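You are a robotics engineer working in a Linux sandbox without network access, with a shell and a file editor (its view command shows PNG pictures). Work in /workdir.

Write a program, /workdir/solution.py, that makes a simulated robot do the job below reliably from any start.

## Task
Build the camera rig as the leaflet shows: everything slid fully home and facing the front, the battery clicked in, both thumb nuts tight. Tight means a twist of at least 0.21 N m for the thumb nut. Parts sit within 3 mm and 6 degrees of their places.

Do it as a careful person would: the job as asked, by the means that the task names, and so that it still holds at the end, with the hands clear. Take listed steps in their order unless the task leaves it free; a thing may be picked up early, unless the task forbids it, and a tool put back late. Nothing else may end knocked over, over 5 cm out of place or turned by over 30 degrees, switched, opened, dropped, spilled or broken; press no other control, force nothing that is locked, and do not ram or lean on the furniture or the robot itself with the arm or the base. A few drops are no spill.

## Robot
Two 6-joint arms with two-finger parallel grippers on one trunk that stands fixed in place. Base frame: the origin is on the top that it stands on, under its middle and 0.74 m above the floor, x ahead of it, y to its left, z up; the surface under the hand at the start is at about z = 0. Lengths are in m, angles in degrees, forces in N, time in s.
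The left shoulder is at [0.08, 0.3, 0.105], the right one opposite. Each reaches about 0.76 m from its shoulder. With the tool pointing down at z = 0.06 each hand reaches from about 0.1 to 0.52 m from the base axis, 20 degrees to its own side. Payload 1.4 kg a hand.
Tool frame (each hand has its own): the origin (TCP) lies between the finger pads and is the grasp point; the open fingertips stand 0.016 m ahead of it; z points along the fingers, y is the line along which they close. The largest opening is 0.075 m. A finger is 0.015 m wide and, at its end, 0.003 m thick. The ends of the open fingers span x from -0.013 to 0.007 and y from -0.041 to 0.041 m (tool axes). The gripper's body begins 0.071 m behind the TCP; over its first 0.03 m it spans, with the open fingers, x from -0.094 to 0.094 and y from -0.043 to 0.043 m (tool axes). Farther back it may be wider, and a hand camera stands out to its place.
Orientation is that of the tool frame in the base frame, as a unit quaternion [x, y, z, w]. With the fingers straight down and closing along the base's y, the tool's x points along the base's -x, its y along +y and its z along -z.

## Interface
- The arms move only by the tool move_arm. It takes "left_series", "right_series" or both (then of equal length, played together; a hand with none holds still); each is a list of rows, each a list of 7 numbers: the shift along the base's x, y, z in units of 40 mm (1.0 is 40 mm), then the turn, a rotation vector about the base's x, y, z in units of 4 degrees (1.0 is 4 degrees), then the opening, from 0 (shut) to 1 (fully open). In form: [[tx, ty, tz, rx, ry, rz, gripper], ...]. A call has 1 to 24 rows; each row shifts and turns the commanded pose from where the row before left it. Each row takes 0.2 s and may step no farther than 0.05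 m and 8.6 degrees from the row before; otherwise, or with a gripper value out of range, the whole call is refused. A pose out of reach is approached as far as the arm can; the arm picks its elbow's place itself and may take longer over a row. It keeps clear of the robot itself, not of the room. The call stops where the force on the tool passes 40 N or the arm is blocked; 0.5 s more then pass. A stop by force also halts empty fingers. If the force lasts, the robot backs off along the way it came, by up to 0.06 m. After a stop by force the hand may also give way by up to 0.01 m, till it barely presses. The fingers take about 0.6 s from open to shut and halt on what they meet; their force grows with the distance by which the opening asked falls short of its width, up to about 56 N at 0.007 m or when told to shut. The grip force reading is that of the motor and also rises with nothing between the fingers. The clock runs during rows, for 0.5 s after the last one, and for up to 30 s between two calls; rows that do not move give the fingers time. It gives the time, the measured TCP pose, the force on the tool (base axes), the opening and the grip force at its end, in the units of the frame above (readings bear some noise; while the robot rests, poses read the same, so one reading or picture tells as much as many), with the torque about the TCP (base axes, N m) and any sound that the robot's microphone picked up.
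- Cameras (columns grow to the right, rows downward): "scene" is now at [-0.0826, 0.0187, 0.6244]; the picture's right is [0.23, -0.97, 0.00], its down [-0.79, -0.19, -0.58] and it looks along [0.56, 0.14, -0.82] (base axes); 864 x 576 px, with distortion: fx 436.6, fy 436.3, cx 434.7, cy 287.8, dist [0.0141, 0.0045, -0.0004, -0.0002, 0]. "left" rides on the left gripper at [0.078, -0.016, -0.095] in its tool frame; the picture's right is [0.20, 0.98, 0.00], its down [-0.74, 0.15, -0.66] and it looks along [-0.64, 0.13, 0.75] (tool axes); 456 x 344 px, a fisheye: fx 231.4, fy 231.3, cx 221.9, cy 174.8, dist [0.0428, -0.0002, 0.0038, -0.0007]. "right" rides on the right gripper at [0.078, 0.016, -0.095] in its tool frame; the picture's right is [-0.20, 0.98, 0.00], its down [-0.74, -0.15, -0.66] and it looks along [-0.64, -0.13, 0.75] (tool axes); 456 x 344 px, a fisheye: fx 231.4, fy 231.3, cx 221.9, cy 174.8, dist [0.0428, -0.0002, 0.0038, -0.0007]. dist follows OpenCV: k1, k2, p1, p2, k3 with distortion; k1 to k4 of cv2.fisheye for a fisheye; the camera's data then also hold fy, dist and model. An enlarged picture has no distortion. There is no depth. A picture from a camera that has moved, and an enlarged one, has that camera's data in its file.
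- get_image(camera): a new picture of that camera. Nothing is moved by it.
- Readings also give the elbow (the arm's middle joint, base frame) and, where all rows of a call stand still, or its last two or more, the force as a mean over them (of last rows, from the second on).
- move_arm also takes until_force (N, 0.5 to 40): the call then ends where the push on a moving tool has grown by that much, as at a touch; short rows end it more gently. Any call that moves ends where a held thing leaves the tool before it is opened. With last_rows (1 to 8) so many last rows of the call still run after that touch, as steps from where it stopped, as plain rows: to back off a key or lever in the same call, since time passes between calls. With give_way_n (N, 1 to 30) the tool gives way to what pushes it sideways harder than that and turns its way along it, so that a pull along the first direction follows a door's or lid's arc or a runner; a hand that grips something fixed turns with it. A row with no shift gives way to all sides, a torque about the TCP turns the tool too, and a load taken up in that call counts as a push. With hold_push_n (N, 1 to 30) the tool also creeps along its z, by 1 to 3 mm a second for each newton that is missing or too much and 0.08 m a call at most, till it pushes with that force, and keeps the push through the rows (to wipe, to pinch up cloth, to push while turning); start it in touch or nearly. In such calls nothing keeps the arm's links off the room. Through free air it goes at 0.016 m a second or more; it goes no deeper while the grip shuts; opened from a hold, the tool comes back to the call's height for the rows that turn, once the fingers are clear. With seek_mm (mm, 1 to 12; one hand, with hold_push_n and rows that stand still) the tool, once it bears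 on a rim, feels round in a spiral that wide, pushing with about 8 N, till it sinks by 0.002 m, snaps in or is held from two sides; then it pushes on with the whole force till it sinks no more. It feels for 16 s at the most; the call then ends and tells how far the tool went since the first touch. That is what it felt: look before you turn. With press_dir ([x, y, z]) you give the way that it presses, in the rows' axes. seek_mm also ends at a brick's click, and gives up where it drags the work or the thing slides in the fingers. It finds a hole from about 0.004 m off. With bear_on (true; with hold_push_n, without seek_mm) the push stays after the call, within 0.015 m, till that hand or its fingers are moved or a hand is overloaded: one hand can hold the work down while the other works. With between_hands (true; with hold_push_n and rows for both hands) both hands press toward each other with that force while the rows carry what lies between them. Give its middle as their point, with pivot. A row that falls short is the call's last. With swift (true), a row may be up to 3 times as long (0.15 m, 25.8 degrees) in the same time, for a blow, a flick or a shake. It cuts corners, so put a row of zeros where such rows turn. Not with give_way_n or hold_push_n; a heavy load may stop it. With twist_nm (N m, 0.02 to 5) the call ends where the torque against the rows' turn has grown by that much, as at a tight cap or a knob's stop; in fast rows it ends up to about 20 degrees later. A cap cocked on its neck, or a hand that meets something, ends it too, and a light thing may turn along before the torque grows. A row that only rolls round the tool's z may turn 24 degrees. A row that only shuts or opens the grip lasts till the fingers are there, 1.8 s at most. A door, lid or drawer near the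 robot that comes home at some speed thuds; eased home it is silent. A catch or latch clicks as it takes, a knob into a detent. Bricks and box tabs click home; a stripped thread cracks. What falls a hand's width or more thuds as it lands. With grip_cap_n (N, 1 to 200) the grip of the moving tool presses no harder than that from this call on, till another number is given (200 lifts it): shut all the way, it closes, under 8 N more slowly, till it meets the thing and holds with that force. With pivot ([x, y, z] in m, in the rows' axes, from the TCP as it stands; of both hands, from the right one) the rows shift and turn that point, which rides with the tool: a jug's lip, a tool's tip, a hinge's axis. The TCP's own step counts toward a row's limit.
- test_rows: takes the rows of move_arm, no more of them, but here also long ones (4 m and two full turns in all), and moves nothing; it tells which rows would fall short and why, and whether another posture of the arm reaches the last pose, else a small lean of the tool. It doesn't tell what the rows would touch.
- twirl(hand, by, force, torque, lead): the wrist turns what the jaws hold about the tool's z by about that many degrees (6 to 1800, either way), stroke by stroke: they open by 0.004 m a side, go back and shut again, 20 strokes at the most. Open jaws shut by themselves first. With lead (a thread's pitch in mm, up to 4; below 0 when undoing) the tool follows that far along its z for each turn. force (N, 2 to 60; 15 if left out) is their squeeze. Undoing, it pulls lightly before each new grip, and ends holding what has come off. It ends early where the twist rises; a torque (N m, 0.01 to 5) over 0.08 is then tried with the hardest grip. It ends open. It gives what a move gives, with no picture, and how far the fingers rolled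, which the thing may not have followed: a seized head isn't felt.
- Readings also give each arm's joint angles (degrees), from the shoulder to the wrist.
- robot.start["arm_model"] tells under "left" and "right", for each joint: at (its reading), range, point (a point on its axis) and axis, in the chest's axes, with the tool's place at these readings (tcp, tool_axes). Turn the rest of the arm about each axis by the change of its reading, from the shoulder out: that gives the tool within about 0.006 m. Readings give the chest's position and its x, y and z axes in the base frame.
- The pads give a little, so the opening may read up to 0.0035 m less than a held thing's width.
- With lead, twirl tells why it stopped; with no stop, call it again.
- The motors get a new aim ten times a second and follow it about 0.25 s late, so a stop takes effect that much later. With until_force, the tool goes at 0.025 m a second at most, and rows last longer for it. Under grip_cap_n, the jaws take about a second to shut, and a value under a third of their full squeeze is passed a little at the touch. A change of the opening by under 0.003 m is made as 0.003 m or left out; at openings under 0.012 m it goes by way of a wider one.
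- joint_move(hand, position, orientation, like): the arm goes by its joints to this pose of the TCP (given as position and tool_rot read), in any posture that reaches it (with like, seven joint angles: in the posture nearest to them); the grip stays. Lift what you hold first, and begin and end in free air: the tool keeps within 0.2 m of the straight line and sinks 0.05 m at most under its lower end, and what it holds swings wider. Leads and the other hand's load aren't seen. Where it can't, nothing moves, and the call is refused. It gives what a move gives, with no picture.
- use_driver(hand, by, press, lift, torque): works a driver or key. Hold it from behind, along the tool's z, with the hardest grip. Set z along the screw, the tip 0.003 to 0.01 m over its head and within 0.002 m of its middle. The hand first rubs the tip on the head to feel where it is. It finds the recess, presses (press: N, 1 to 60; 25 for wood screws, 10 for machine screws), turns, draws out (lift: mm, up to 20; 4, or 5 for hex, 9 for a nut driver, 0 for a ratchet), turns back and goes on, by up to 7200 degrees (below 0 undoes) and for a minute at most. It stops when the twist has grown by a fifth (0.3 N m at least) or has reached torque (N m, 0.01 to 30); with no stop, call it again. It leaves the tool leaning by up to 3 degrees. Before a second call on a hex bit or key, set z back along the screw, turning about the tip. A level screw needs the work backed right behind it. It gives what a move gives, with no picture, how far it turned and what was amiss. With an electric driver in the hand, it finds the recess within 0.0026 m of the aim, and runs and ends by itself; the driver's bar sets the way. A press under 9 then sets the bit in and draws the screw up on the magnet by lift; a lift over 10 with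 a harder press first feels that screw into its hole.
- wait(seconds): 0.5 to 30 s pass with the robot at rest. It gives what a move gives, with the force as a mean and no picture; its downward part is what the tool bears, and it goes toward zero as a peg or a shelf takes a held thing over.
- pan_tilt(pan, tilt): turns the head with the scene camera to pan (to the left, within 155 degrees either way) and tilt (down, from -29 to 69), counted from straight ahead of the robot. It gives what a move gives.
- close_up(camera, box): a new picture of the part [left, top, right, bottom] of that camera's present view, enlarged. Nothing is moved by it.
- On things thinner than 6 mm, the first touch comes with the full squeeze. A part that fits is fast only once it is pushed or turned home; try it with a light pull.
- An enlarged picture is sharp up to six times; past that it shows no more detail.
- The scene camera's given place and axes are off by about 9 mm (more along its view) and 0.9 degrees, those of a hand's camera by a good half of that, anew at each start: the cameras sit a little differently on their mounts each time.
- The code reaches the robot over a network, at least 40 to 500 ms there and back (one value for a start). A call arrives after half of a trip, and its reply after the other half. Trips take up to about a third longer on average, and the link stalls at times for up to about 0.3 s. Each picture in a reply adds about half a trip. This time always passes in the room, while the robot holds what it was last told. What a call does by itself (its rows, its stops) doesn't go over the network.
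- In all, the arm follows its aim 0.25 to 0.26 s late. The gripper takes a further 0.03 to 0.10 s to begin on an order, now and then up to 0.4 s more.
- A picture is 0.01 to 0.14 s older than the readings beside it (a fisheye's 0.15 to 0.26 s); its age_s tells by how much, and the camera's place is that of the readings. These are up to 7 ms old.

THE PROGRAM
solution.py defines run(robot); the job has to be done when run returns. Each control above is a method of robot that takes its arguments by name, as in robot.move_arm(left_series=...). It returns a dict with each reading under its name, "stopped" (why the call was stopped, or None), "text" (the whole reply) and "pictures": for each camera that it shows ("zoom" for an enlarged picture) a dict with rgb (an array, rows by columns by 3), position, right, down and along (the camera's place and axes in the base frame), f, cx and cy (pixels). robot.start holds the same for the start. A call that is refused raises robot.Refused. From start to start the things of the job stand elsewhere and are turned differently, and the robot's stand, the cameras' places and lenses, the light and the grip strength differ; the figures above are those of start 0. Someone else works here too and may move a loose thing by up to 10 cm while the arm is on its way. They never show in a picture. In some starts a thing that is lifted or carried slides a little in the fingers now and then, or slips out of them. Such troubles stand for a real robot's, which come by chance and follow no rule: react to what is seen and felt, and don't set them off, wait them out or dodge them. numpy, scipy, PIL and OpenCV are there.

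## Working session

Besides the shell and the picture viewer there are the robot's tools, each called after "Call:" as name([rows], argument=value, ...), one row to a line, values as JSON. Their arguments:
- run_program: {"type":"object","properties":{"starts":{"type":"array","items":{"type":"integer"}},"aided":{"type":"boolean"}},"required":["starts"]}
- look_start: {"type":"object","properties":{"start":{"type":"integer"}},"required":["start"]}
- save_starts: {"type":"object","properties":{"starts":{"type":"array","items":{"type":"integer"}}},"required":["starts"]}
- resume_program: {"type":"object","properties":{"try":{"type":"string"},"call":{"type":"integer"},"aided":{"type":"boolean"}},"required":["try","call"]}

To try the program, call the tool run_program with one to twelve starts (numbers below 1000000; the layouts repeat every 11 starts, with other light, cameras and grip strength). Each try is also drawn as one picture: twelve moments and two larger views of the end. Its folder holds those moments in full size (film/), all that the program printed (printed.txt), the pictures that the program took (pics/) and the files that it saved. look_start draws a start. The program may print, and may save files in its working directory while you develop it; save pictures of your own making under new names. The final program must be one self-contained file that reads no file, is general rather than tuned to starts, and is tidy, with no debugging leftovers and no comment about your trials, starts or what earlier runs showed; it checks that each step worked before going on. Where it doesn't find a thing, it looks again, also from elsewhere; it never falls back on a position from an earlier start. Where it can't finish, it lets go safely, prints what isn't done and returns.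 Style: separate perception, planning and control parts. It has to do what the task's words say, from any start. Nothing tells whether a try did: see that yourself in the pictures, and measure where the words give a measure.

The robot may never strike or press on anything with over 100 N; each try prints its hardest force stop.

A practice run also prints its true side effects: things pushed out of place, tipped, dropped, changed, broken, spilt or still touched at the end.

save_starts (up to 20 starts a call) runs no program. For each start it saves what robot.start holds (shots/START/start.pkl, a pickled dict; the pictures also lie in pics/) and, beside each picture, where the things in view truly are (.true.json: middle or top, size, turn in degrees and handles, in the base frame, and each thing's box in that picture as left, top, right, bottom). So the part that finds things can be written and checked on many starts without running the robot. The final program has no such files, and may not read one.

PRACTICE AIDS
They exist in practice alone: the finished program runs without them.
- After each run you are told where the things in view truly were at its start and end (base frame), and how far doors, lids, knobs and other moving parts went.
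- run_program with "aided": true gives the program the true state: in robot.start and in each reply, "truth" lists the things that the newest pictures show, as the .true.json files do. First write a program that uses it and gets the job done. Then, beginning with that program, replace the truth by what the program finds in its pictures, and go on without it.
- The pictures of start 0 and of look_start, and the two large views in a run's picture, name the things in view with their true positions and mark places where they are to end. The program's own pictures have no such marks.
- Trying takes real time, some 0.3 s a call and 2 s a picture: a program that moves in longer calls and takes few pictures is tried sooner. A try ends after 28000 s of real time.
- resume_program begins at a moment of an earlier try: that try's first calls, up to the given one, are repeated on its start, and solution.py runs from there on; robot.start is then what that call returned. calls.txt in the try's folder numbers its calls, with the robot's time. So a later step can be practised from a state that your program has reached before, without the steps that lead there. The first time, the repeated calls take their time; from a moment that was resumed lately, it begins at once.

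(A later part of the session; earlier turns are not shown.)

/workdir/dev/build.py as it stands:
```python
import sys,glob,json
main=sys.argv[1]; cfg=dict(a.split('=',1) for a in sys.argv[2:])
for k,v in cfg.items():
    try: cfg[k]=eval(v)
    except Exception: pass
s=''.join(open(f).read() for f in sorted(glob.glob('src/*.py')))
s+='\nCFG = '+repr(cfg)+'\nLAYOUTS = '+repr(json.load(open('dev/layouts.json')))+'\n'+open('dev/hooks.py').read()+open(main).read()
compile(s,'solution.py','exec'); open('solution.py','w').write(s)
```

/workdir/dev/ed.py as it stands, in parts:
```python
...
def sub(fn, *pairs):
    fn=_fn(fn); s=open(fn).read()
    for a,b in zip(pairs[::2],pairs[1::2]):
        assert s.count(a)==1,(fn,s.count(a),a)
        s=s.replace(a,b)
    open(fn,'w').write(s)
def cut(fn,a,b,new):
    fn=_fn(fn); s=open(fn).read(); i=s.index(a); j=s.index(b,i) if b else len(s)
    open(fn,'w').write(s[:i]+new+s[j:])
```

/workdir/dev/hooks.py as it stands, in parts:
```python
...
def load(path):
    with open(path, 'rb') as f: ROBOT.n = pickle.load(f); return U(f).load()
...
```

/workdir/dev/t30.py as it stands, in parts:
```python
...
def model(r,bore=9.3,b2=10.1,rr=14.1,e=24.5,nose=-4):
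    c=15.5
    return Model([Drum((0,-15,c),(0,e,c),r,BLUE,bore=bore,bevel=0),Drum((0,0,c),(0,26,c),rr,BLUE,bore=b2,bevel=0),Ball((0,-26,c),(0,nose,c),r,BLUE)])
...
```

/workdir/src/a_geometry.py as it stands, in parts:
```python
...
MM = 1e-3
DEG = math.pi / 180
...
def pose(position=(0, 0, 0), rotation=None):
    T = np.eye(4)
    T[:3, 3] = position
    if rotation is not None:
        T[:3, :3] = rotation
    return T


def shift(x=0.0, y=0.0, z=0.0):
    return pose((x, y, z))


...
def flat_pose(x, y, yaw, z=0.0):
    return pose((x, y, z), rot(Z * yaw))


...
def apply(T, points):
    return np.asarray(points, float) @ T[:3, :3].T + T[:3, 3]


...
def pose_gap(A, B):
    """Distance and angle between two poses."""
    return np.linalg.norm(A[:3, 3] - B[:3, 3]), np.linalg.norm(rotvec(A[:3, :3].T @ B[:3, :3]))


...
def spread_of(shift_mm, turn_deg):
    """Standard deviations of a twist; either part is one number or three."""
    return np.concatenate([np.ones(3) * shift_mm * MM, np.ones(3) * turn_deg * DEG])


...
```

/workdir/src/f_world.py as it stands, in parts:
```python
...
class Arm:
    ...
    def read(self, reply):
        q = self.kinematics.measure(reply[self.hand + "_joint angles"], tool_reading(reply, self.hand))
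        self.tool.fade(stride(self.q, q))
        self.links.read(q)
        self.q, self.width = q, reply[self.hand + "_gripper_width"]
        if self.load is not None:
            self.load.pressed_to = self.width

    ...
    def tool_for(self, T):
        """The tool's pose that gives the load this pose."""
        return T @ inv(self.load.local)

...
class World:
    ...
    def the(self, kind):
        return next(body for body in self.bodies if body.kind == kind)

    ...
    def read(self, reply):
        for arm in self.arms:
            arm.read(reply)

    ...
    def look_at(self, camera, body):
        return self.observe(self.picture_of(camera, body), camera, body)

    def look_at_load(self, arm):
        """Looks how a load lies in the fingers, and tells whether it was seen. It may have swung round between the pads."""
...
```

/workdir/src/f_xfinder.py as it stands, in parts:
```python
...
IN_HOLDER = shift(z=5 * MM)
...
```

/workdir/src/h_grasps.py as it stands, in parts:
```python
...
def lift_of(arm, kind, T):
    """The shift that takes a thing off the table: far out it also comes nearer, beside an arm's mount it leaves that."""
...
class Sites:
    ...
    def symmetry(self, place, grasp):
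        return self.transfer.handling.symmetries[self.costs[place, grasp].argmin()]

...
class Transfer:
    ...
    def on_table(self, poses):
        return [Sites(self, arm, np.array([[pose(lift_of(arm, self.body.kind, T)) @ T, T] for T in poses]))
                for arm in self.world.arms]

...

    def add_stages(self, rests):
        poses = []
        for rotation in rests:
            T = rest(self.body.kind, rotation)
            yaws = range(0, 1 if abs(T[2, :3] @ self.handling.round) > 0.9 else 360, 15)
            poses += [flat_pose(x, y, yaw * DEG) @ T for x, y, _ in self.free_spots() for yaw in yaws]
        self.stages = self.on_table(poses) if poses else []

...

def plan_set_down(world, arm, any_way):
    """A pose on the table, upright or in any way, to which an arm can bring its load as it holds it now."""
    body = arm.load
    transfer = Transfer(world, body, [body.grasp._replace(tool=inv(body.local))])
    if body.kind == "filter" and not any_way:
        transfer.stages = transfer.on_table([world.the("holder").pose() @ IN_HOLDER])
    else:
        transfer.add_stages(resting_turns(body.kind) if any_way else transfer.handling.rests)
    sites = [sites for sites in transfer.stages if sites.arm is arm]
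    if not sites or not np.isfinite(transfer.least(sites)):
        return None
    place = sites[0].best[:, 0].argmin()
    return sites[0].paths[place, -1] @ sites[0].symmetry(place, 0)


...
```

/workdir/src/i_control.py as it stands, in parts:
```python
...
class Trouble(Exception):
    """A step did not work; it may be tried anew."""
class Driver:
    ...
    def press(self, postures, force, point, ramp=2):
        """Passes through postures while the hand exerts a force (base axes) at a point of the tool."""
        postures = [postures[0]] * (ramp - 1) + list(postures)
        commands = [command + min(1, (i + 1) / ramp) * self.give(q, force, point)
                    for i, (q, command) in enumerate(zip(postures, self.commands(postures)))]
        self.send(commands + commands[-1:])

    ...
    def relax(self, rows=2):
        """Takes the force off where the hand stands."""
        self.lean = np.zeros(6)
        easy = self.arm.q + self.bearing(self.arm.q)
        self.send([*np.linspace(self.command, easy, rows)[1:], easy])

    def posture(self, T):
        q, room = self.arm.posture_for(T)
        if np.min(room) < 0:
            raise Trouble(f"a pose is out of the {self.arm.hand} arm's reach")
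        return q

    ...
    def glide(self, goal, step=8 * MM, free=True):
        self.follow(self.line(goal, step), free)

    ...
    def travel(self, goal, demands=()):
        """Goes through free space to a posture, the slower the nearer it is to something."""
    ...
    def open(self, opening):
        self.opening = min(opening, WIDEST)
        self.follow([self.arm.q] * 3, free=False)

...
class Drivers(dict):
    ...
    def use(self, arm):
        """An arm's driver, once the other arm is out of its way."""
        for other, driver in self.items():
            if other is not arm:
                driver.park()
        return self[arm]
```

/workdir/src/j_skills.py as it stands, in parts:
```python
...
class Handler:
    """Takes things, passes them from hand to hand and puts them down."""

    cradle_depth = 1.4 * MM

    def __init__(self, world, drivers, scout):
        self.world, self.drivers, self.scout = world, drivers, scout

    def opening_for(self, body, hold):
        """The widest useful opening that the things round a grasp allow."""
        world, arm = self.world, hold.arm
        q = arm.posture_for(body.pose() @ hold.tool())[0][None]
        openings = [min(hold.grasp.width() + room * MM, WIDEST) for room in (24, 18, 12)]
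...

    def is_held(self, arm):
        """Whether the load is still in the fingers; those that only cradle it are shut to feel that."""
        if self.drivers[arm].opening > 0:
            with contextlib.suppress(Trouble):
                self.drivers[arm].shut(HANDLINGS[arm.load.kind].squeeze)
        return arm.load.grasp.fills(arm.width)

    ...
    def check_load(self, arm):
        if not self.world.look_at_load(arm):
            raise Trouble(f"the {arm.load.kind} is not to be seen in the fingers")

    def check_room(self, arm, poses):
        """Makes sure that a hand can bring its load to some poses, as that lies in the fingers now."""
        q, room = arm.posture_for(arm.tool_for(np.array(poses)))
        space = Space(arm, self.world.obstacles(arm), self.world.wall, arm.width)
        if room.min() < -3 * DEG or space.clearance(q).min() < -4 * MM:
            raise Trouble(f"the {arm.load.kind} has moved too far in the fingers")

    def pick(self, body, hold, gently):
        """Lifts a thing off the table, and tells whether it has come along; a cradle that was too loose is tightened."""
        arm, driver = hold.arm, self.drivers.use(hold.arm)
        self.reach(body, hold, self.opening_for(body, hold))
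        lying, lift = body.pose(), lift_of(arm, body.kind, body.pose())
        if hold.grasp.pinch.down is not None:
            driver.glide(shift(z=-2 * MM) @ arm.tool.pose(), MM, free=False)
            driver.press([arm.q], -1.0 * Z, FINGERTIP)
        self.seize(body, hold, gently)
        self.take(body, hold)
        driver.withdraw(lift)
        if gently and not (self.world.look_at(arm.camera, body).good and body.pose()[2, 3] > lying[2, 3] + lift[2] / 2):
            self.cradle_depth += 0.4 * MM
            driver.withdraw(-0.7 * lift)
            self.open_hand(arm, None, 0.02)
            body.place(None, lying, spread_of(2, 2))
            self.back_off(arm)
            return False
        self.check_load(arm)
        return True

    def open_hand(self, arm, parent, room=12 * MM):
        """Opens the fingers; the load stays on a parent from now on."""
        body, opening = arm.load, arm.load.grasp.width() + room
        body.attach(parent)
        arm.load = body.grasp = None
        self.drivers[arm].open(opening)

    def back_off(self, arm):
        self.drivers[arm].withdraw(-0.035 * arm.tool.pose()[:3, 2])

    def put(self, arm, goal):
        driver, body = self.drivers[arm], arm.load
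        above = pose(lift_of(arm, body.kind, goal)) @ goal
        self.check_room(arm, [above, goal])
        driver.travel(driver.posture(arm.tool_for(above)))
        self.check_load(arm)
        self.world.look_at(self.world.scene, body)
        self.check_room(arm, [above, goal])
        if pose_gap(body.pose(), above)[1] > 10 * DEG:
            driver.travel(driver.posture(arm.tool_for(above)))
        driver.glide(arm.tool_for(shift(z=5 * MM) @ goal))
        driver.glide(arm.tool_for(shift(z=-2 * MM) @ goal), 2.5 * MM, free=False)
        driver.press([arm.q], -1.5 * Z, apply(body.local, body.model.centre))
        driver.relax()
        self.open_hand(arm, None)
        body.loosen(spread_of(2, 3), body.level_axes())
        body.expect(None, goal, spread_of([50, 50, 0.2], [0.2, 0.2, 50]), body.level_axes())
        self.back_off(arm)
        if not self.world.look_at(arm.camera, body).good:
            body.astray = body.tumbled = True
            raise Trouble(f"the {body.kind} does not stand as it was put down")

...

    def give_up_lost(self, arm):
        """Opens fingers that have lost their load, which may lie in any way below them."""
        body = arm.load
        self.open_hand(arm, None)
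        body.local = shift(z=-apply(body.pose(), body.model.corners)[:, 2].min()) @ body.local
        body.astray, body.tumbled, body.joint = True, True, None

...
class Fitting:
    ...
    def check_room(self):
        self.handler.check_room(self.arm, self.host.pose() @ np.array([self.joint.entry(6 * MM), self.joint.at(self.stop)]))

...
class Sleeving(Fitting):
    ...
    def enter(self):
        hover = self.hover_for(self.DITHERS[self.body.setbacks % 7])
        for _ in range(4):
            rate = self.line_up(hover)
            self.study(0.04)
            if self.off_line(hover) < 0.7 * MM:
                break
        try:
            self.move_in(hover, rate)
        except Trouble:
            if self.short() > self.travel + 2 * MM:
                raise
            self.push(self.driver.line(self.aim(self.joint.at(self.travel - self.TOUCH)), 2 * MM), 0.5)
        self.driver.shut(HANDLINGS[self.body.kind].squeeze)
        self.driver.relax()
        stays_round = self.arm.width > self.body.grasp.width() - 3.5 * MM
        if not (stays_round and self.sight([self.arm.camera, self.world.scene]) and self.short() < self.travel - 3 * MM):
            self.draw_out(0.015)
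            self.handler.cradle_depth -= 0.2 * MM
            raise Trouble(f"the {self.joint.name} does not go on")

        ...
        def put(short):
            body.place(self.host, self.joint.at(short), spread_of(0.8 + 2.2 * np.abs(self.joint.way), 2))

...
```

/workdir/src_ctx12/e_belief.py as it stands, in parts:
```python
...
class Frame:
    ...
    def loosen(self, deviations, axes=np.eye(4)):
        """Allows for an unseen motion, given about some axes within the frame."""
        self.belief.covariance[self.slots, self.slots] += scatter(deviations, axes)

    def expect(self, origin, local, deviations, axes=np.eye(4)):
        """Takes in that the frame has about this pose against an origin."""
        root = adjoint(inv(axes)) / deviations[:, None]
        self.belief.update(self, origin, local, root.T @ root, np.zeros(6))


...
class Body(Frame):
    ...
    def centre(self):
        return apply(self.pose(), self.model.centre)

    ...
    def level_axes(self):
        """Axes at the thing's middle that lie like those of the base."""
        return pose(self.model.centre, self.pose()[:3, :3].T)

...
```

```bash
cd /workdir && python3 - <<'E'
exec(open('dev/ed.py').read())
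sub('j_skills','''    cradle_depth = 1.4 * MM
''','''    cradle_depth = 1.9 * MM
''',
'''        if gently and not (self.world.look_at(arm.camera, body).good and body.pose()[2, 3] > lying[2, 3] + lift[2] / 2):
            self.cradle_depth += 0.4 * MM
''','''        if gently and not (self.world.look_at(arm.camera, body).good and body.centre()[2] > level + lift[2] / 2):
            self.change_cradle(0.3 * MM)
''',
'''        lying, lift = body.pose(), lift_of(arm, body.kind, body.pose())
''','''        lying, level, lift = body.pose(), body.centre()[2], lift_of(arm, body.kind, body.pose())
''',
'''    def is_held(self, arm):
''','''    def change_cradle(self, deeper):
        self.cradle_depth = float(np.clip(self.cradle_depth + deeper, 1.3 * MM, 2.6 * MM))

    def is_held(self, arm):
''',
'''            self.handler.cradle_depth -= 0.2 * MM
''','''            self.handler.change_cradle(-0.2 * MM)
''')
cut('j_skills','    def put(self, arm, goal):','    def give_up_lost','''    def put(self, arm, goal, height=0.0):
        """Stands the load on the table, or lets it go so high above that."""
        driver, body = self.drivers[arm], arm.load
        low = shift(z=height) @ goal
        above = pose(lift_of(arm, body.kind, low)) @ low
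        self.check_room(arm, [above, low])
        driver.travel(driver.posture(arm.tool_for(above)))
        if not height:
            self.check_load(arm)
            self.world.look_at(self.world.scene, body)
            self.check_room(arm, [above, low])
        if pose_gap(body.pose(), above)[1] > 10 * DEG:
            driver.travel(driver.posture(arm.tool_for(above)))
        driver.glide(arm.tool_for(shift(z=5 * MM) @ low))
        driver.glide(arm.tool_for(shift(z=-2 * MM) @ low), 2.5 * MM, free=False)
        driver.press([arm.q], -1.5 * Z, apply(body.local, body.model.centre))
        driver.relax()
        self.open_hand(arm, None)
        body.loosen(spread_of([2, 2, 2 + height / MM], 3), body.level_axes())
        body.expect(None, goal, spread_of([50, 50, 0.2], [0.2, 0.2, 50]), body.level_axes())
        self.back_off(arm)
        if not self.world.look_at(arm.camera, body).good:
            body.astray = body.tumbled = True
            raise Trouble(f"the {body.kind} does not stand as it was put down")

    def set_down(self, arm):
        """Puts the load on a free spot, or the filter back in its holder; what cannot be stood up is laid down."""
        self.drivers.use(arm)
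        heights = (0.0, 6 * MM, 15 * MM) if self.world.look_at_load(arm) else (15 * MM,)
        for height, any_way in itertools.product(heights, (False, True)):
            goal = plan_set_down(self.world, arm, any_way, height)
            if goal is not None:
                return self.put(arm, goal, height)
        raise Trouble(f"there is no place to put the {arm.load.kind} down")

''')
sub('h_grasps','''    def add_stages(self, rests):
''','''    def add_stages(self, rests, height=0.0):
''','''            poses += [flat_pose(x, y, yaw * DEG) @ T for''','''            poses += [flat_pose(x, y, yaw * DEG, height) @ T for''',
'''def plan_set_down(world, arm, any_way):
    """A pose on the table, upright or in any way, to which an arm can bring its load as it holds it now."""''',
'''def plan_set_down(world, arm, any_way, height):
    """A pose on the table, upright or in any way, so high above which an arm can bring its load as it holds it now."""''',
'''transfer.on_table([world.the("holder").pose() @ IN_HOLDER])''','''transfer.on_table([shift(z=height) @ world.the("holder").pose() @ IN_HOLDER])''',
'''if any_way else transfer.handling.rests)
    sites =''','''if any_way else transfer.handling.rests, height)
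    sites =''',
'''    return sites[0].paths[place, -1] @ sites[0].symmetry(place, 0)''','''    return shift(z=-height) @ sites[0].paths[place, -1] @ sites[0].symmetry(place, 0)''')
E
grep -n "def flat_pose" -A3 src/a_geometry.py; grep -n "def spread_of" -A4 src/*.py; python3 dev/build.py dev/m10.py state=046_start105/state_filter.pkl setbacks=4
```

```text
54:def flat_pose(x, y, yaw, z=0.0):
55-    return pose((x, y, z), rot(Z * yaw))
56-
57-
src/a_geometry.py:93:def spread_of(shift_mm, turn_deg):
src/a_geometry.py-94-    """Standard deviations of a twist; either part is one number or three."""
src/a_geometry.py-95-    return np.concatenate([np.ones(3) * shift_mm * MM, np.ones(3) * turn_deg * DEG])
src/a_geometry.py-96-
src/a_geometry.py-97-
```

Call:
resume_program(try="046_start105", call=835, aided=true)

```text
start 105: the program ran to its end; ended at 2005 s after 96 calls; force stops 0; side effects: none; picture: runs/077_start105/film.png
truly, at the start (base frame, m): rig stand middle [0.407, 0.159, 0.082], turned -135.0 degrees; compact camera middle [0.553, 0.317, 0.035], turned -166.0 degrees; lens hood middle [0.528, 0.456, 0.025], turned 108.0 degrees; wooden grip middle [0.693, 0.392, 0.048], turned 50.0 degrees; wooden grip middle [0.16, -0.058, 0.048], turned 81.0 degrees; top bar middle [0.268, 0.426, 0.009], turned -127.0 degrees; camera light middle [0.09, -0.102, 0.03], turned -56.0 degrees; colour filter middle [0.243, 0.019, 0.034], turned -123.0 degrees; shotgun microphone middle [0.264, -0.097, 0.024], turned -170.0 degrees; foam windshield middle [0.105, 0.153, 0.015], turned -17.0 degrees; camera battery middle [0.422, 0.411, 0.008], turned 123.0 degrees; thumb nut middle [0.343, 0.273, 0.008], turned -114.0 degrees; thumb nut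 middle [0.245, 0.145, 0.008], turned -112.0 degrees; filter holder middle [0.243, 0.019, 0.011], turned -123.0 degrees; rig leaflet middle [0.575, -0.01, 0.273], turned -135.0 degrees
truly, at the end (base frame, m): rig stand middle [0.406, 0.16, 0.082], turned -135.0 degrees; compact camera middle [0.398, 0.169, 0.075], turned -135.0 degrees; lens hood middle [0.372, 0.194, 0.079], turned -135.0 degrees; wooden grip middle [0.484, 0.231, 0.087], turned -23.0 degrees; wooden grip middle [0.335, 0.083, 0.087], turned 93.0 degrees; top bar middle [0.401, 0.165, 0.144], turned -135.0 degrees; camera light middle [0.44, 0.19, 0.177], turned -134.0 degrees; colour filter middle [0.435, 0.195, 0.195], turned -134.0 degrees; shotgun microphone middle [0.372, 0.129, 0.171], turned -135.0 degrees; foam windshield middle [0.352, 0.149, 0.18], turned 45.0 degrees; camera battery middle [0.39, 0.137, 0.104], turned 45.0 degrees; thumb nut middle [0.484, 0.231, 0.154], turned -94.0 degrees; thumb nut middle [0.335, 0.082, 0.154], turned 128.0 degrees
The rig is built.
```

```bash
cd /workdir && cp -r src src_ctx13 && python3 dev/build.py dev/m10.py setbacks=14; df -h /workdir | tail -1; du -sh runs
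```

```text
/dev/vda        252G  5.4G   76G   7% /
3.9G	runs
```

Call:
run_program(starts=[132,133,134,135,136,137,138,139,140,141,142], aided=true)

```text
start 132: the program ran to its end; ended at 1699 s after 902 calls; force stops 1, the hardest at 40 N; side effects: none; picture: runs/078_start132/film.png
truly, at the start (base frame, m): rig stand middle [0.434, 0.018, 0.082], turned -137.0 degrees; compact camera middle [0.584, 0.206, 0.035], turned 171.0 degrees; lens hood middle [0.675, 0.124, 0.025], turned -105.0 degrees; wooden grip middle [0.452, 0.317, 0.048], turned -145.0 degrees; wooden grip middle [0.341, -0.185, 0.048], turned -126.0 degrees; top bar middle [0.207, 0.221, 0.009], turned -118.0 degrees; camera light middle [0.25, -0.198, 0.03], turned 55.0 degrees; colour filter middle [0.278, 0.066, 0.034], turned -164.0 degrees; shotgun microphone middle [0.19, -0.059, 0.024], turned 45.0 degrees; foam windshield middle [0.115, 0.043, 0.015], turned 119.0 degrees; camera battery middle [0.435, 0.208, 0.022], turned -126.0 degrees; thumb nut middle [0.359, 0.131, 0.008], turned -115.0 degrees; thumb nut middle [0.284, -0.093, 0.008], turned 44.0 degrees; filter holder middle [0.278, 0.066, 0.011], turned -164.0 degrees; rig leaflet middle [0.575, -0.151, 0.273], turned -135.0 degrees
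truly, at the end (base frame, m): rig stand middle [0.434, 0.019, 0.082], turned -137.0 degrees; compact camera middle [0.426, 0.027, 0.075], turned -137.0 degrees; lens hood middle [0.401, 0.054, 0.079], turned -137.0 degrees; wooden grip middle [0.514, 0.086, 0.087], turned 162.0 degrees; wooden grip middle [0.361, -0.057, 0.087], turned -89.0 degrees; top bar middle [0.43, 0.022, 0.144], turned -137.0 degrees; camera light middle [0.47, 0.046, 0.177], turned -137.0 degrees; colour filter middle [0.279, 0.064, 0.034], turned -164.0 degrees; shotgun microphone middle [0.401, -0.012, 0.171], turned -137.0 degrees; foam windshield middle [0.115, 0.043, 0.015], turned 119.0 degrees; camera battery middle [0.417, -0.004, 0.104], turned -137.0 degrees; thumb nut middle [0.514, 0.087, 0.154], turned -65.0 degrees; thumb nut middle [0.361, -0.057, 0.154], turned -57.0 degrees
Setback: the filter has moved too far in the fingers.
Setback: the filter has moved too far in the fingers.
Setback: the filter has moved too far in the fingers.
Setback: the filter has moved too far in the fingers.
Setback: the filter has moved too far in the fingers.
Setback: the filter has moved too far in the fingers.
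Setback: a pose is out of the left arm's reach.
Setback: a pose is out of the left arm's reach.
Not done: filter, windshield.

start 133: the program ran to its end; ended at 2367 s after 1168 calls; force stops 1, the hardest at 40 N; side effects: none; picture: runs/078_start133/film.png
truly, at the start (base frame, m): rig stand middle [0.434, 0.107, 0.082], turned -89.0 degrees; compact camera middle [0.443, 0.304, 0.035], turned -90.0 degrees; lens hood middle [0.281, 0.376, 0.025], turned -179.0 degrees; wooden grip middle [0.364, 0.281, 0.048], turned 25.0 degrees; wooden grip middle [0.341, -0.148, 0.048], turned 138.0 degrees; top bar middle [0.178, 0.175, 0.009], turned 81.0 degrees; camera light middle [0.272, 0.057, 0.03], turned 13.0 degrees; colour filter middle [0.482, -0.116, 0.034], turned -58.0 degrees; shotgun microphone middle [0.647, -0.177, 0.024], turned 125.0 degrees; foam windshield middle [0.257, -0.21, 0.015], turned -166.0 degrees; camera battery middle [0.283, 0.26, 0.008], turned -106.0 degrees; thumb nut middle [0.309, 0.121, 0.008], turned 74.0 degrees; thumb nut middle [0.281, -0.037, 0.008], turned -3.0 degrees; filter holder middle [0.482, -0.116, 0.011], turned -58.0 degrees; rig leaflet middle [0.664, 0.1, 0.273], turned -90.0 degrees
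truly, at the end (base frame, m): rig stand middle [0.434, 0.107, 0.082], turned -89.0 degrees; compact camera middle [0.422, 0.106, 0.075], turned -90.0 degrees; lens hood middle [0.386, 0.106, 0.079], turned -90.0 degrees; wooden grip middle [0.438, 0.212, 0.087], turned 89.0 degrees; wooden grip middle [0.44, 0.002, 0.087], turned -150.0 degrees; top bar middle [0.427, 0.108, 0.144], turned -89.0 degrees; camera light middle [0.437, 0.152, 0.177], turned -90.0 degrees; colour filter middle [0.48, -0.117, 0.034], turned -58.0 degrees; shotgun microphone middle [0.433, 0.062, 0.171], turned -89.0 degrees; foam windshield middle [0.257, -0.21, 0.015], turned -166.0 degrees; camera battery middle [0.439, 0.078, 0.104], turned 90.0 degrees; thumb nut middle [0.438, 0.212, 0.154], turned 107.0 degrees; thumb nut middle [0.44, 0.002, 0.154], turned -90.0 degrees
Setback: the camera has slipped.
Setback: the bar has slipped.
Setback: the light has slipped.
Setback: the fingers have missed the filter.
Setback: the fingers have missed the filter.
Setback: the fingers have missed the filter.
Setback: the fingers have missed the filter.
Setback: the fingers have missed the filter.
Setback: the fingers have missed the filter.
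Setback: the fingers have missed the filter.
Setback: the fingers have missed the filter.
Not done: filter, windshield.

start 134: the program ran to its end; ended at 2363 s after 1290 calls; force stops 1, the hardest at 40 N; side effects: none; picture: runs/078_start134/film.png
truly, at the start (base frame, m): rig stand middle [0.484, 0.168, 0.082], turned -136.0 degrees; compact camera middle [0.674, 0.258, 0.035], turned -133.0 degrees; lens hood middle [0.695, 0.393, 0.025], turned -16.0 degrees; wooden grip middle [0.749, 0.328, 0.048], turned 103.0 degrees; wooden grip middle [0.354, -0.066, 0.048], turned 129.0 degrees; top bar middle [0.357, 0.458, 0.009], turned 8.0 degrees; camera light middle [0.322, -0.178, 0.03], turned 55.0 degrees; colour filter middle [0.336, 0.025, 0.034], turned -167.0 degrees; shotgun microphone middle [0.26, 0.101, 0.024], turned 151.0 degrees; foam windshield middle [0.205, -0.097, 0.015], turned -175.0 degrees; camera battery middle [0.581, 0.338, 0.008], turned 73.0 degrees; thumb nut middle [0.465, 0.344, 0.008], turned -112.0 degrees; thumb nut middle [0.384, 0.261, 0.008], turned -61.0 degrees; filter holder middle [0.336, 0.024, 0.011], turned -167.0 degrees; rig leaflet middle [0.646, -0.01, 0.273], turned -135.0 degrees
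truly, at the end (base frame, m): rig stand middle [0.483, 0.168, 0.082], turned -136.0 degrees; compact camera middle [0.475, 0.177, 0.075], turned -136.0 degrees; lens hood middle [0.451, 0.203, 0.079], turned -136.0 degrees; wooden grip middle [0.563, 0.238, 0.087], turned 51.0 degrees; wooden grip middle [0.411, 0.092, 0.087], turned 176.0 degrees; top bar middle [0.48, 0.173, 0.144], turned -136.0 degrees; camera light middle [0.519, 0.197, 0.177], turned -136.0 degrees; colour filter middle [0.514, 0.201, 0.195], turned -136.0 degrees; shotgun microphone middle [0.45, 0.138, 0.171], turned -137.0 degrees; foam windshield middle [0.431, 0.159, 0.18], turned -137.0 degrees; camera battery middle [0.467, 0.145, 0.104], turned 44.0 degrees; thumb nut middle [0.563, 0.238, 0.154], turned -79.0 degrees; thumb nut middle [0.411, 0.092, 0.154], turned 148.0 degrees
The rig is built.

start 135: the program ran to its end; ended at 2256 s after 1095 calls; force stops 1, the hardest at 40 N; side effects: none; picture: runs/078_start135/film.png
truly, at the start (base frame, m): rig stand middle [0.455, 0.049, 0.082], turned -136.0 degrees; compact camera middle [0.61, 0.232, 0.035], turned -101.0 degrees; lens hood middle [0.729, 0.278, 0.025], turned -5.0 degrees; wooden grip middle [0.819, 0.283, 0.048], turned 62.0 degrees; wooden grip middle [0.272, -0.206, 0.048], turned 15.0 degrees; top bar middle [0.356, 0.287, 0.009], turned 74.0 degrees; camera light middle [0.177, -0.149, 0.03], turned 114.0 degrees; colour filter middle [0.231, -0.03, 0.034], turned -109.0 degrees; shotgun microphone middle [0.232, 0.108, 0.024], turned 37.0 degrees; foam windshield middle [0.135, -0.009, 0.015], turned 165.0 degrees; camera battery middle [0.483, 0.233, 0.022], turned -111.0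 degrees; thumb nut middle [0.429, 0.18, 0.008], turned -147.0 degrees; thumb nut middle [0.296, 0.044, 0.008], turned 104.0 degrees; filter holder middle [0.231, -0.03, 0.011], turned -109.0 degrees; rig leaflet middle [0.611, -0.116, 0.273], turned -135.0 degrees
truly, at the end (base frame, m): rig stand middle [0.455, 0.049, 0.082], turned -136.0 degrees; compact camera middle [0.447, 0.058, 0.075], turned -137.0 degrees; wooden grip middle [0.873, 0.283, 0.015], turned 91.0 degrees; wooden grip middle [0.535, 0.118, 0.088], turned 104.0 degrees; camera light middle [0.177, -0.149, 0.03], turned 114.0 degrees
Setback: no grasp takes the grip to its seat.
Setback: the fingers do not get to the grip.
Setback: the fingers have missed the grip.
Setback: a pose is out of the left arm's reach.
Setback: no grasp takes the grip to its seat.
Setback: the grip is not to be found.
Setback: the grip is not to be found.
Setback: the grip is not to be found.
Setback: the grip is not to be found.
Setback: the grip is not to be found.
Setback: the grip is not to be found.
Setback: the grip is not to be found.
Setback: no grasp takes the grip to its seat.
Not done: right grip, top bar, left nut, right nut, light, microphone, filter, windshield.

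start 136: the program ran to its end; ended at 2170 s after 1162 calls; force stops 0; side effects: none; picture: runs/078_start136/film.png
truly, at the start (base frame, m): rig stand middle [0.432, 0.2, 0.082], turned -134.0 degrees; compact camera middle [0.617, 0.34, 0.035], turned -119.0 degrees; lens hood middle [0.425, 0.496, 0.025], turned 114.0 degrees; wooden grip middle [0.736, 0.306, 0.048], turned -111.0 degrees; wooden grip middle [0.176, 0.167, 0.048], turned 128.0 degrees; top bar middle [0.24, 0.41, 0.009], turned -180.0 degrees; camera light middle [0.239, -0.104, 0.03], turned 117.0 degrees; colour filter middle [0.255, 0.081, 0.034], turned -149.0 degrees; shotgun microphone middle [0.379, -0.191, 0.024], turned -177.0 degrees; foam windshield middle [0.198, 0.001, 0.015], turned 136.0 degrees; camera battery middle [0.491, 0.397, 0.008], turned 104.0 degrees; thumb nut middle [0.363, 0.296, 0.008], turned -140.0 degrees; thumb nut middle [0.277, 0.192, 0.008], turned -134.0 degrees; rig leaflet middle [0.611, 0.026, 0.273], turned -135.0 degrees; filter holder middle [0.255, 0.081, 0.011], turned -149.0 degrees
truly, at the end (base frame, m): rig stand middle [0.431, 0.201, 0.082], turned -134.0 degrees; compact camera middle [0.423, 0.209, 0.075], turned -134.0 degrees; lens hood middle [0.396, 0.234, 0.079], turned -134.0 degrees; wooden grip middle [0.508, 0.273, 0.087], turned -124.0 degrees; wooden grip middle [0.362, 0.122, 0.087], turned 73.0 degrees; top bar middle [0.426, 0.205, 0.144], turned -134.0 degrees; camera light middle [0.465, 0.231, 0.177], turned -134.0 degrees; colour filter middle [0.461, 0.236, 0.195], turned -134.0 degrees; shotgun microphone middle [0.399, 0.169, 0.171], turned -134.0 degrees; foam windshield middle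 [0.378, 0.189, 0.18], turned 46.0 degrees; camera battery middle [0.415, 0.177, 0.104], turned 46.0 degrees; thumb nut middle [0.508, 0.273, 0.154], turned -154.0 degrees; thumb nut middle [0.362, 0.122, 0.154], turned 86.0 degrees
Setback: the filter does not sit as it should.
The rig is built.

start 137: the program ran to its end; ended at 1797 s after 940 calls; force stops 1, the hardest at 40 N; side effects: none; picture: runs/078_start137/film.png
truly, at the start (base frame, m): rig stand middle [0.425, 0.3, 0.082], turned -90.0 degrees; compact camera middle [0.453, 0.545, 0.035], turned -3.0 degrees; lens hood middle [0.278, 0.607, 0.025], turned -20.0 degrees; wooden grip middle [0.181, 0.18, 0.048], turned 27.0 degrees; top bar middle [0.202, 0.373, 0.009], turned -82.0 degrees; camera light middle [0.465, 0.039, 0.03], turned 14.0 degrees; colour filter middle [0.382, 0.075, 0.034], turned -85.0 degrees; shotgun microphone middle [0.317, 0.048, 0.024], turned 13.0 degrees; foam windshield middle [0.483, -0.107, 0.015], turned 158.0 degrees; camera battery middle [0.356, 0.533, 0.008], turned 6.0 degrees; thumb nut middle [0.411, 0.463, 0.008], turned -126.0 degrees; thumb nut middle [0.292, 0.268, 0.008], turned 46.0 degrees; filter holder middle [0.382, 0.075, 0.011], turned -85.0 degrees
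truly, at the end (base frame, m): rig stand middle [0.424, 0.3, 0.082], turned -90.0 degrees; compact camera middle [0.413, 0.3, 0.075], turned -90.0 degrees; lens hood middle [0.376, 0.3, 0.079], turned -90.0 degrees; wooden grip middle [0.429, 0.195, 0.087], turned -49.0 degrees; wooden grip middle [0.429, 0.405, 0.087], turned 8.0 degrees; top bar middle [0.418, 0.3, 0.144], turned -90.0 degrees; camera light middle [0.428, 0.345, 0.177], turned -90.0 degrees; colour filter middle [0.421, 0.345, 0.195], turned -90.0 degrees; shotgun microphone middle [0.423, 0.255, 0.171], turned -89.0 degrees; foam windshield middle [0.394, 0.254, 0.18], turned -89.0 degrees; camera battery middle [0.43, 0.272, 0.104], turned 90.0 degrees; thumb nut middle [0.43, 0.405, 0.154], turned -42.0 degrees; thumb nut middle [0.429, 0.195, 0.154], turned 48.0 degrees
Setback: the bar has slipped.
Setback: the nut has slipped.
The rig is built.

start 138: the program ran to its end; ended at 1725 s after 920 calls; force stops 0; side effects: none; picture: runs/078_start138/film.png
truly, at the start (base frame, m): rig stand middle [0.407, 0.159, 0.082], turned -135.0 degrees; compact camera middle [0.553, 0.317, 0.035], turned -166.0 degrees; lens hood middle [0.528, 0.456, 0.025], turned 108.0 degrees; wooden grip middle [0.693, 0.392, 0.048], turned 50.0 degrees; wooden grip middle [0.16, -0.058, 0.048], turned 81.0 degrees; top bar middle [0.268, 0.426, 0.009], turned -127.0 degrees; camera light middle [0.09, -0.102, 0.03], turned -56.0 degrees; colour filter middle [0.243, 0.019, 0.034], turned -123.0 degrees; shotgun microphone middle [0.264, -0.097, 0.024], turned -170.0 degrees; foam windshield middle [0.105, 0.153, 0.015], turned -17.0 degrees; camera battery middle [0.422, 0.411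, 0.008], turned 123.0 degrees; thumb nut middle [0.343, 0.273, 0.008], turned -114.0 degrees; thumb nut middle [0.245, 0.145, 0.008], turned -112.0 degrees; filter holder middle [0.243, 0.019, 0.011], turned -123.0 degrees; rig leaflet middle [0.575, -0.01, 0.273], turned -135.0 degrees
truly, at the end (base frame, m): rig stand middle [0.406, 0.159, 0.082], turned -135.0 degrees; compact camera middle [0.398, 0.168, 0.075], turned -135.0 degrees; lens hood middle [0.373, 0.193, 0.079], turned -135.0 degrees; wooden grip middle [0.484, 0.23, 0.087], turned -45.0 degrees; wooden grip middle [0.335, 0.082, 0.087], turned 85.0 degrees; top bar middle [0.403, 0.164, 0.144], turned -135.0 degrees; camera light middle [0.442, 0.189, 0.177], turned -134.0 degrees; colour filter middle [0.437, 0.193, 0.195], turned -134.0 degrees; shotgun microphone middle [0.374, 0.128, 0.171], turned -135.0 degrees; foam windshield middle [0.354, 0.148, 0.18], turned -135.0 degrees; camera battery middle [0.39, 0.136, 0.104], turned 45.0 degrees; thumb nut middle [0.484, 0.23, 0.154], turned 144.0 degrees; thumb nut middle [0.336, 0.082, 0.154], turned 130.0 degrees
The rig is built.

start 139: the program ran to its end; ended at 991 s after 508 calls; force stops 1, the hardest at 40 N; side effects: none; picture: runs/078_start139/film.png
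truly, at the start (base frame, m): rig stand middle [0.537, 0.11, 0.082], turned -142.0 degrees; compact camera middle [0.647, 0.291, 0.035], turned -131.0 degrees; lens hood middle [0.745, 0.374, 0.025], turned 4.0 degrees; wooden grip middle [0.626, 0.391, 0.048], turned -84.0 degrees; wooden grip middle [0.371, -0.278, 0.048], turned 128.0 degrees; top bar middle [0.341, 0.271, 0.009], turned 31.0 degrees; camera light middle [0.129, -0.133, 0.03], turned 24.0 degrees; colour filter middle [0.369, -0.058, 0.034], turned -116.0 degrees; shotgun microphone middle [0.271, -0.132, 0.024], turned -129.0 degrees; foam windshield middle [0.21, 0.102, 0.015], turned -19.0 degrees; camera battery middle [0.558, 0.358, 0.008], turned -6.0 degrees; thumb nut middle [0.459, 0.246, 0.008], turned -62.0 degrees; thumb nut middle [0.389, 0.138, 0.008], turned 114.0 degrees; filter holder middle [0.369, -0.058, 0.011], turned -116.0 degrees; rig leaflet middle [0.681, -0.045, 0.273], turned -135.0 degrees
truly, at the end (base frame, m): rig stand middle [0.537, 0.11, 0.082], turned -142.0 degrees; compact camera middle [0.53, 0.12, 0.075], turned -142.0 degrees; lens hood middle [0.508, 0.149, 0.079], turned -142.0 degrees; wooden grip middle [0.623, 0.171, 0.088], turned 175.0 degrees; wooden grip middle [0.457, 0.041, 0.088], turned -119.0 degrees; top bar middle [0.533, 0.115, 0.144], turned -142.0 degrees; camera light middle [0.129, -0.133, 0.03], turned 24.0 degrees; colour filter middle [0.369, -0.058, 0.034], turned -116.0 degrees; shotgun microphone middle [0.271, -0.132, 0.024], turned -129.0 degrees; foam windshield middle [0.21, 0.102, 0.015], turned -19.0 degrees; camera battery middle [0.518, 0.089, 0.104], turned 37.0 degrees; thumb nut middle [0.623, 0.171, 0.162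], turned -4.0 degrees; thumb nut middle [0.389, 0.138, 0.008], turned 114.0 degrees
Setback: the fingers do not get to the camera.
Setback: the left arm was stopped: stopped in row 3 (left hand): the force on the tool passed its limit at 40 N (the readings are from after the stop); the commanded pose is now the measured one.
Setback: no hand can turn the left nut.
Setback: no hand can turn the left nut.
Setback: no hand can turn the left nut.
Setback: no hand can turn the left nut.
Setback: no hand can turn the left nut.
Setback: no hand can turn the left nut.
Setback: no hand can turn the left nut.
Setback: no hand can turn the left nut.
Not done: left nut, right nut, light, microphone, filter, windshield.

start 140: the program ran to its end; ended at 2053 s after 985 calls; force stops 1, the hardest at 40 N; side effects: none; picture: runs/078_start140/film.png
truly, at the start (base frame, m): rig stand middle [0.446, -0.181, 0.082], turned -40.0 degrees; compact camera middle [0.28, -0.008, 0.035], turned -20.0 degrees; lens hood middle [0.126, 0.071, 0.025], turned -43.0 degrees; wooden grip middle [0.107, -0.121, 0.048], turned 58.0 degrees; wooden grip middle [0.609, -0.248, 0.048], turned -140.0 degrees; top bar middle [0.233, -0.294, 0.009], turned -51.0 degrees; camera light middle [0.717, -0.523, 0.03], turned 125.0 degrees; colour filter middle [0.602, -0.354, 0.034], turned -58.0 degrees; shotgun microphone middle [0.642, -0.46, 0.024], turned -108.0 degrees; foam windshield middle [0.359, -0.436, 0.015], turned 124.0 degrees; camera battery middle [0.229, -0.11, 0.008], turned -20.0 degrees; thumb nut middle [0.324, -0.251, 0.008], turned -9.0 degrees; thumb nut middle [0.423, -0.349, 0.008], turned -30.0 degrees; rig leaflet middle [0.611, -0.029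, 0.273], turned -45.0 degrees
truly, at the end (base frame, m): rig stand middle [0.446, -0.18, 0.082], turned -40.0 degrees; compact camera middle [0.438, -0.19, 0.075], turned -40.0 degrees; lens hood middle [0.415, -0.217, 0.079], turned -40.0 degrees; wooden grip middle [0.369, -0.109, 0.087], turned 66.0 degrees; wooden grip middle [0.529, -0.244, 0.087], turned 172.0 degrees; top bar middle [0.442, -0.185, 0.144], turned -40.0 degrees; camera light middle [0.414, -0.149, 0.177], turned -39.0 degrees; colour filter middle [0.41, -0.154, 0.195], turned -39.0 degrees; shotgun microphone middle [0.479, -0.21, 0.171], turned -40.0 degrees; foam windshield middle [0.461, -0.232, 0.18], turned -40.0 degrees; camera battery middle [0.471, -0.195, 0.104], turned 140.0 degrees; thumb nut middle [0.369, -0.109, 0.154], turned 20.0 degrees; thumb nut middle [0.529, -0.244, 0.154], turned -46.0 degrees
The rig is built.

start 141: the program ran to its end; ended at 2060 s after 1102 calls; force stops 0; side effects: none; picture: runs/078_start141/film.png
truly, at the start (base frame, m): rig stand middle [0.397, 0.092, 0.082], turned -133.0 degrees; compact camera middle [0.572, 0.258, 0.035], turned -150.0 degrees; lens hood middle [0.717, 0.306, 0.025], turned -55.0 degrees; wooden grip middle [0.711, 0.232, 0.048], turned 6.0 degrees; wooden grip middle [0.217, -0.159, 0.048], turned 76.0 degrees; top bar middle [0.298, 0.388, 0.009], turned -136.0 degrees; camera light middle [0.116, -0.125, 0.03], turned -169.0 degrees; colour filter middle [0.216, -0.034, 0.034], turned -131.0 degrees; shotgun microphone middle [0.021, -0.186, 0.024], turned 134.0 degrees; foam windshield middle [0.208, 0.216, 0.015], turned -60.0 degrees; camera battery middle [0.351, 0.227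, 0.022], turned -129.0 degrees; thumb nut middle [0.389, 0.302, 0.008], turned -10.0 degrees; thumb nut middle [0.246, 0.135, 0.008], turned -4.0 degrees; filter holder middle [0.216, -0.034, 0.011], turned -131.0 degrees; rig leaflet middle [0.575, -0.08, 0.273], turned -135.0 degrees
truly, at the end (base frame, m): rig stand middle [0.398, 0.093, 0.082], turned -134.0 degrees; compact camera middle [0.389, 0.101, 0.075], turned -133.0 degrees; lens hood middle [0.363, 0.126, 0.079], turned -133.0 degrees; wooden grip middle [0.474, 0.164, 0.087], turned 0.0 degrees; wooden grip middle [0.329, 0.014, 0.087], turned 2.0 degrees; top bar middle [0.394, 0.097, 0.144], turned -134.0 degrees; camera light middle [0.432, 0.123, 0.177], turned -135.0 degrees; colour filter middle [0.427, 0.127, 0.195], turned -135.0 degrees; shotgun microphone middle [0.366, 0.061, 0.171], turned -134.0 degrees; foam windshield middle [0.346, 0.081, 0.18], turned -134.0 degrees; camera battery middle [0.382, 0.069, 0.104], turned -133.0 degrees; thumb nut middle [0.474, 0.165, 0.154], turned -95.0 degrees; thumb nut middle [0.329, 0.013, 0.154], turned 16.0 degrees
The rig is built.

start 142: the program ran to its end; ended at 1849 s after 996 calls; force stops 1, the hardest at 40 N; side effects: none; picture: runs/078_start142/film.png
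truly, at the start (base frame, m): rig stand middle [0.434, 0.051, 0.082], turned -135.0 degrees; compact camera middle [0.622, 0.208, 0.035], turned 98.0 degrees; lens hood middle [0.594, 0.375, 0.025], turned -90.0 degrees; wooden grip middle [0.669, 0.323, 0.048], turned -17.0 degrees; wooden grip middle [0.13, -0.126, 0.048], turned 172.0 degrees; top bar middle [0.288, 0.246, 0.009], turned -123.0 degrees; camera light middle [0.352, -0.315, 0.03], turned 88.0 degrees; colour filter middle [0.284, -0.068, 0.034], turned -125.0 degrees; shotgun microphone middle [0.29, -0.175, 0.024], turned -71.0 degrees; foam windshield middle [0.151, 0.074, 0.015], turned 152.0 degrees; camera battery middle [0.52, 0.337, 0.008], turned -171.0 degrees; thumb nut middle [0.42, 0.217, 0.008], turned 100.0 degrees; thumb nut middle [0.275, 0.084, 0.008], turned -160.0 degrees; filter holder middle [0.284, -0.068, 0.011], turned -125.0 degrees; rig leaflet middle [0.611, -0.116, 0.273], turned -135.0 degrees
truly, at the end (base frame, m): rig stand middle [0.434, 0.05, 0.082], turned -135.0 degrees; compact camera middle [0.426, 0.059, 0.075], turned -135.0 degrees; lens hood middle [0.4, 0.084, 0.079], turned -135.0 degrees; wooden grip middle [0.511, 0.122, 0.087], turned -45.0 degrees; wooden grip middle [0.364, -0.027, 0.087], turned -148.0 degrees; top bar middle [0.43, 0.054, 0.144], turned -135.0 degrees; camera light middle [0.469, 0.079, 0.177], turned -135.0 degrees; colour filter middle [0.464, 0.084, 0.195], turned -135.0 degrees; shotgun microphone middle [0.401, 0.018, 0.171], turned -135.0 degrees; foam windshield middle [0.382, 0.038, 0.18], turned -135.0 degrees; camera battery middle [0.418, 0.027, 0.104], turned 45.0 degrees; thumb nut middle [0.511, 0.121, 0.154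], turned 147.0 degrees; thumb nut middle [0.364, -0.028, 0.154], turned -170.0 degrees
The rig is built.
```

```bash
cd /workdir; F='  see.*([^DE]|D )$'; grep -vE "$F" runs/078_start132/log.txt | sed -n '/===== filter/,$p' | cut -c1-190 | head -60; echo; grep -vE "$F" runs/078_start133/log.txt | sed -n '/===== filter/,$p' | cut -c1-190 | head -50
```

```text
845 ===== filter cpu 105 15:34:00
845   plan_leg filter l(0, 0, 54)39deg cost 1.3 seat
847      see l filter 0.48 185mm [-0.3 -1.1 0.3 -0.2 -0.2 -0.8]  BAD
848      see l filter 0.72 206mm [-1.2 2.9 0.7 -0.2 -0.3 -2.1] WIDE
848   overlook True
853   reach [0.1 0.6 -0.8 0.1 0.2 -0.4]
854   seize 25.4/26 25.5
858      see s filter 0.76 114mm [0.0 5.1 0.1 -0.5 0.0 -0.2] WIDE
858   check_load [-2.6 0.2 4.3 -0.8 3.3 -0.5]
858 TROUBLE the filter has moved too far in the fingers
858 ===== filter cpu 108 15:34:14
862      see l filter 0.94 249mm [0.2 5.0 -0.1 0.3 -0.0 -0.6] WIDE
862 TROUBLE the filter has moved too far in the fingers
862 ===== filter cpu 110 15:34:19
866 TROUBLE the filter has moved too far in the fingers
866 ===== filter cpu 112 15:34:25
870 TROUBLE the filter has moved too far in the fingers
870 ===== filter cpu 114 15:34:30
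874 TROUBLE the filter has moved too far in the fingers
874 ===== filter cpu 115 15:34:36
878 TROUBLE the filter has moved too far in the fingers
878 ===== filter cpu 117 15:34:41
882 TROUBLE a pose is out of the left arm's reach
882 ===== filter cpu 119 15:34:46
884 TROUBLE a pose is out of the left arm's reach
892   check_load [1.1 0.4 1.3 -1.5 3.1 -1.5]
902 FINISHED ['camera', 'battery', 'hood', 'left grip', 'right grip', 'top bar', 'left nut', 'right nut', 'light', 'microphone'] cpu 123 15:35:10

1032 ===== filter cpu 156 15:39:24
1032   plan_leg filter r(0, 0, 52)25deg cost 5.5 PASS
1037   overlook True
1042   reach [0.3 -0.4 -0.7 0.1 0.3 -0.1]
1045 TROUBLE the fingers have missed the filter
1045 ===== filter cpu 162 15:39:44
1047   plan_leg filter r(0, 0, 52)40deg cost 5.7 PASS
1049   overlook True
1054   reach [0.1 -1.0 -1.1 0.0 0.2 0.1]
1057 TROUBLE the fingers have missed the filter
1057 ===== filter cpu 168 15:39:59
1059   plan_leg filter r(0, 0, 25)25deg cost 5.9 PASS
1061   overlook True
1066   reach [1.0 -1.0 0.4 0.1 0.2 0.3]
1069 TROUBLE the fingers have missed the filter
1069 ===== filter cpu 174 15:40:16
1071   plan_leg filter r(0, 0, 52)30deg cost 6.0 PASS
1073      see r filter 0.50 180mm [-0.4 0.1 0.2 0.1 0.0 0.1]  BAD
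1074   overlook True
1081   reach [-0.4 -0.3 0.0 0.1 0.2 0.1]
1084 TROUBLE the fingers have missed the filter
1084 ===== filter cpu 179 15:40:33
1086   plan_leg filter r(0, 0, 25)30deg cost 5.7 PASS
1088      see r filter 0.49 185mm [-0.8 -0.1 0.4 0.0 -0.1 -0.0]  BAD
1089   overlook True
1096   reach [1.3 0.5 0.8 -0.0 0.1 -0.1]
1099 TROUBLE the fingers have missed the filter
1099 ===== filter cpu 185 15:40:50
1101   plan_leg filter r(0, 0, 54)50deg cost 5.7 PASS
1103   overlook True
1109   reach [0.2 -1.1 0.3 0.3 0.1 -0.0]
1110   seize 25.2/26 26
1112   check_load [-1.6 -0.1 0.5 0.0 -0.8 -0.4]
1115   check_load [-1.3 -0.1 -0.2 0.2 -0.7 -0.3]
1124   reach [-0.3 -1.1 0.7 0.2 -0.0 0.2]
1125 TROUBLE the fingers have missed the filter
1125 ===== filter cpu 192 15:41:26
1133   check_load [-1.0 0.0 -0.8 1.0 -1.1 0.2]
1141   plan_leg filter r(0, 0, 52)25deg cost 5.7 PASS
1143   overlook True
1148   reach [0.3 -0.5 -0.3 -0.0 0.1 -0.1]
1151 TROUBLE the fingers have missed the filter
1151 ===== filter cpu 199 15:42:02
1153   plan_leg filter r(0, 0, 52)25deg cost 5.9 PASS
1155      see r filter 0.46 207mm [0.7 -0.3 0.1 -0.1 0.0 0.1]  BAD
1156   overlook True
1161   reach [0.8 -0.5 -1.0 -0.1 0.2 0.0]
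1164 TROUBLE the fingers have missed the filter
1168 FINISHED ['camera', 'battery', 'hood', 'left grip', 'right grip', 'top bar', 'left nut', 'right nut', 'light', 'microphone'] cpu 205 15:42:22
```

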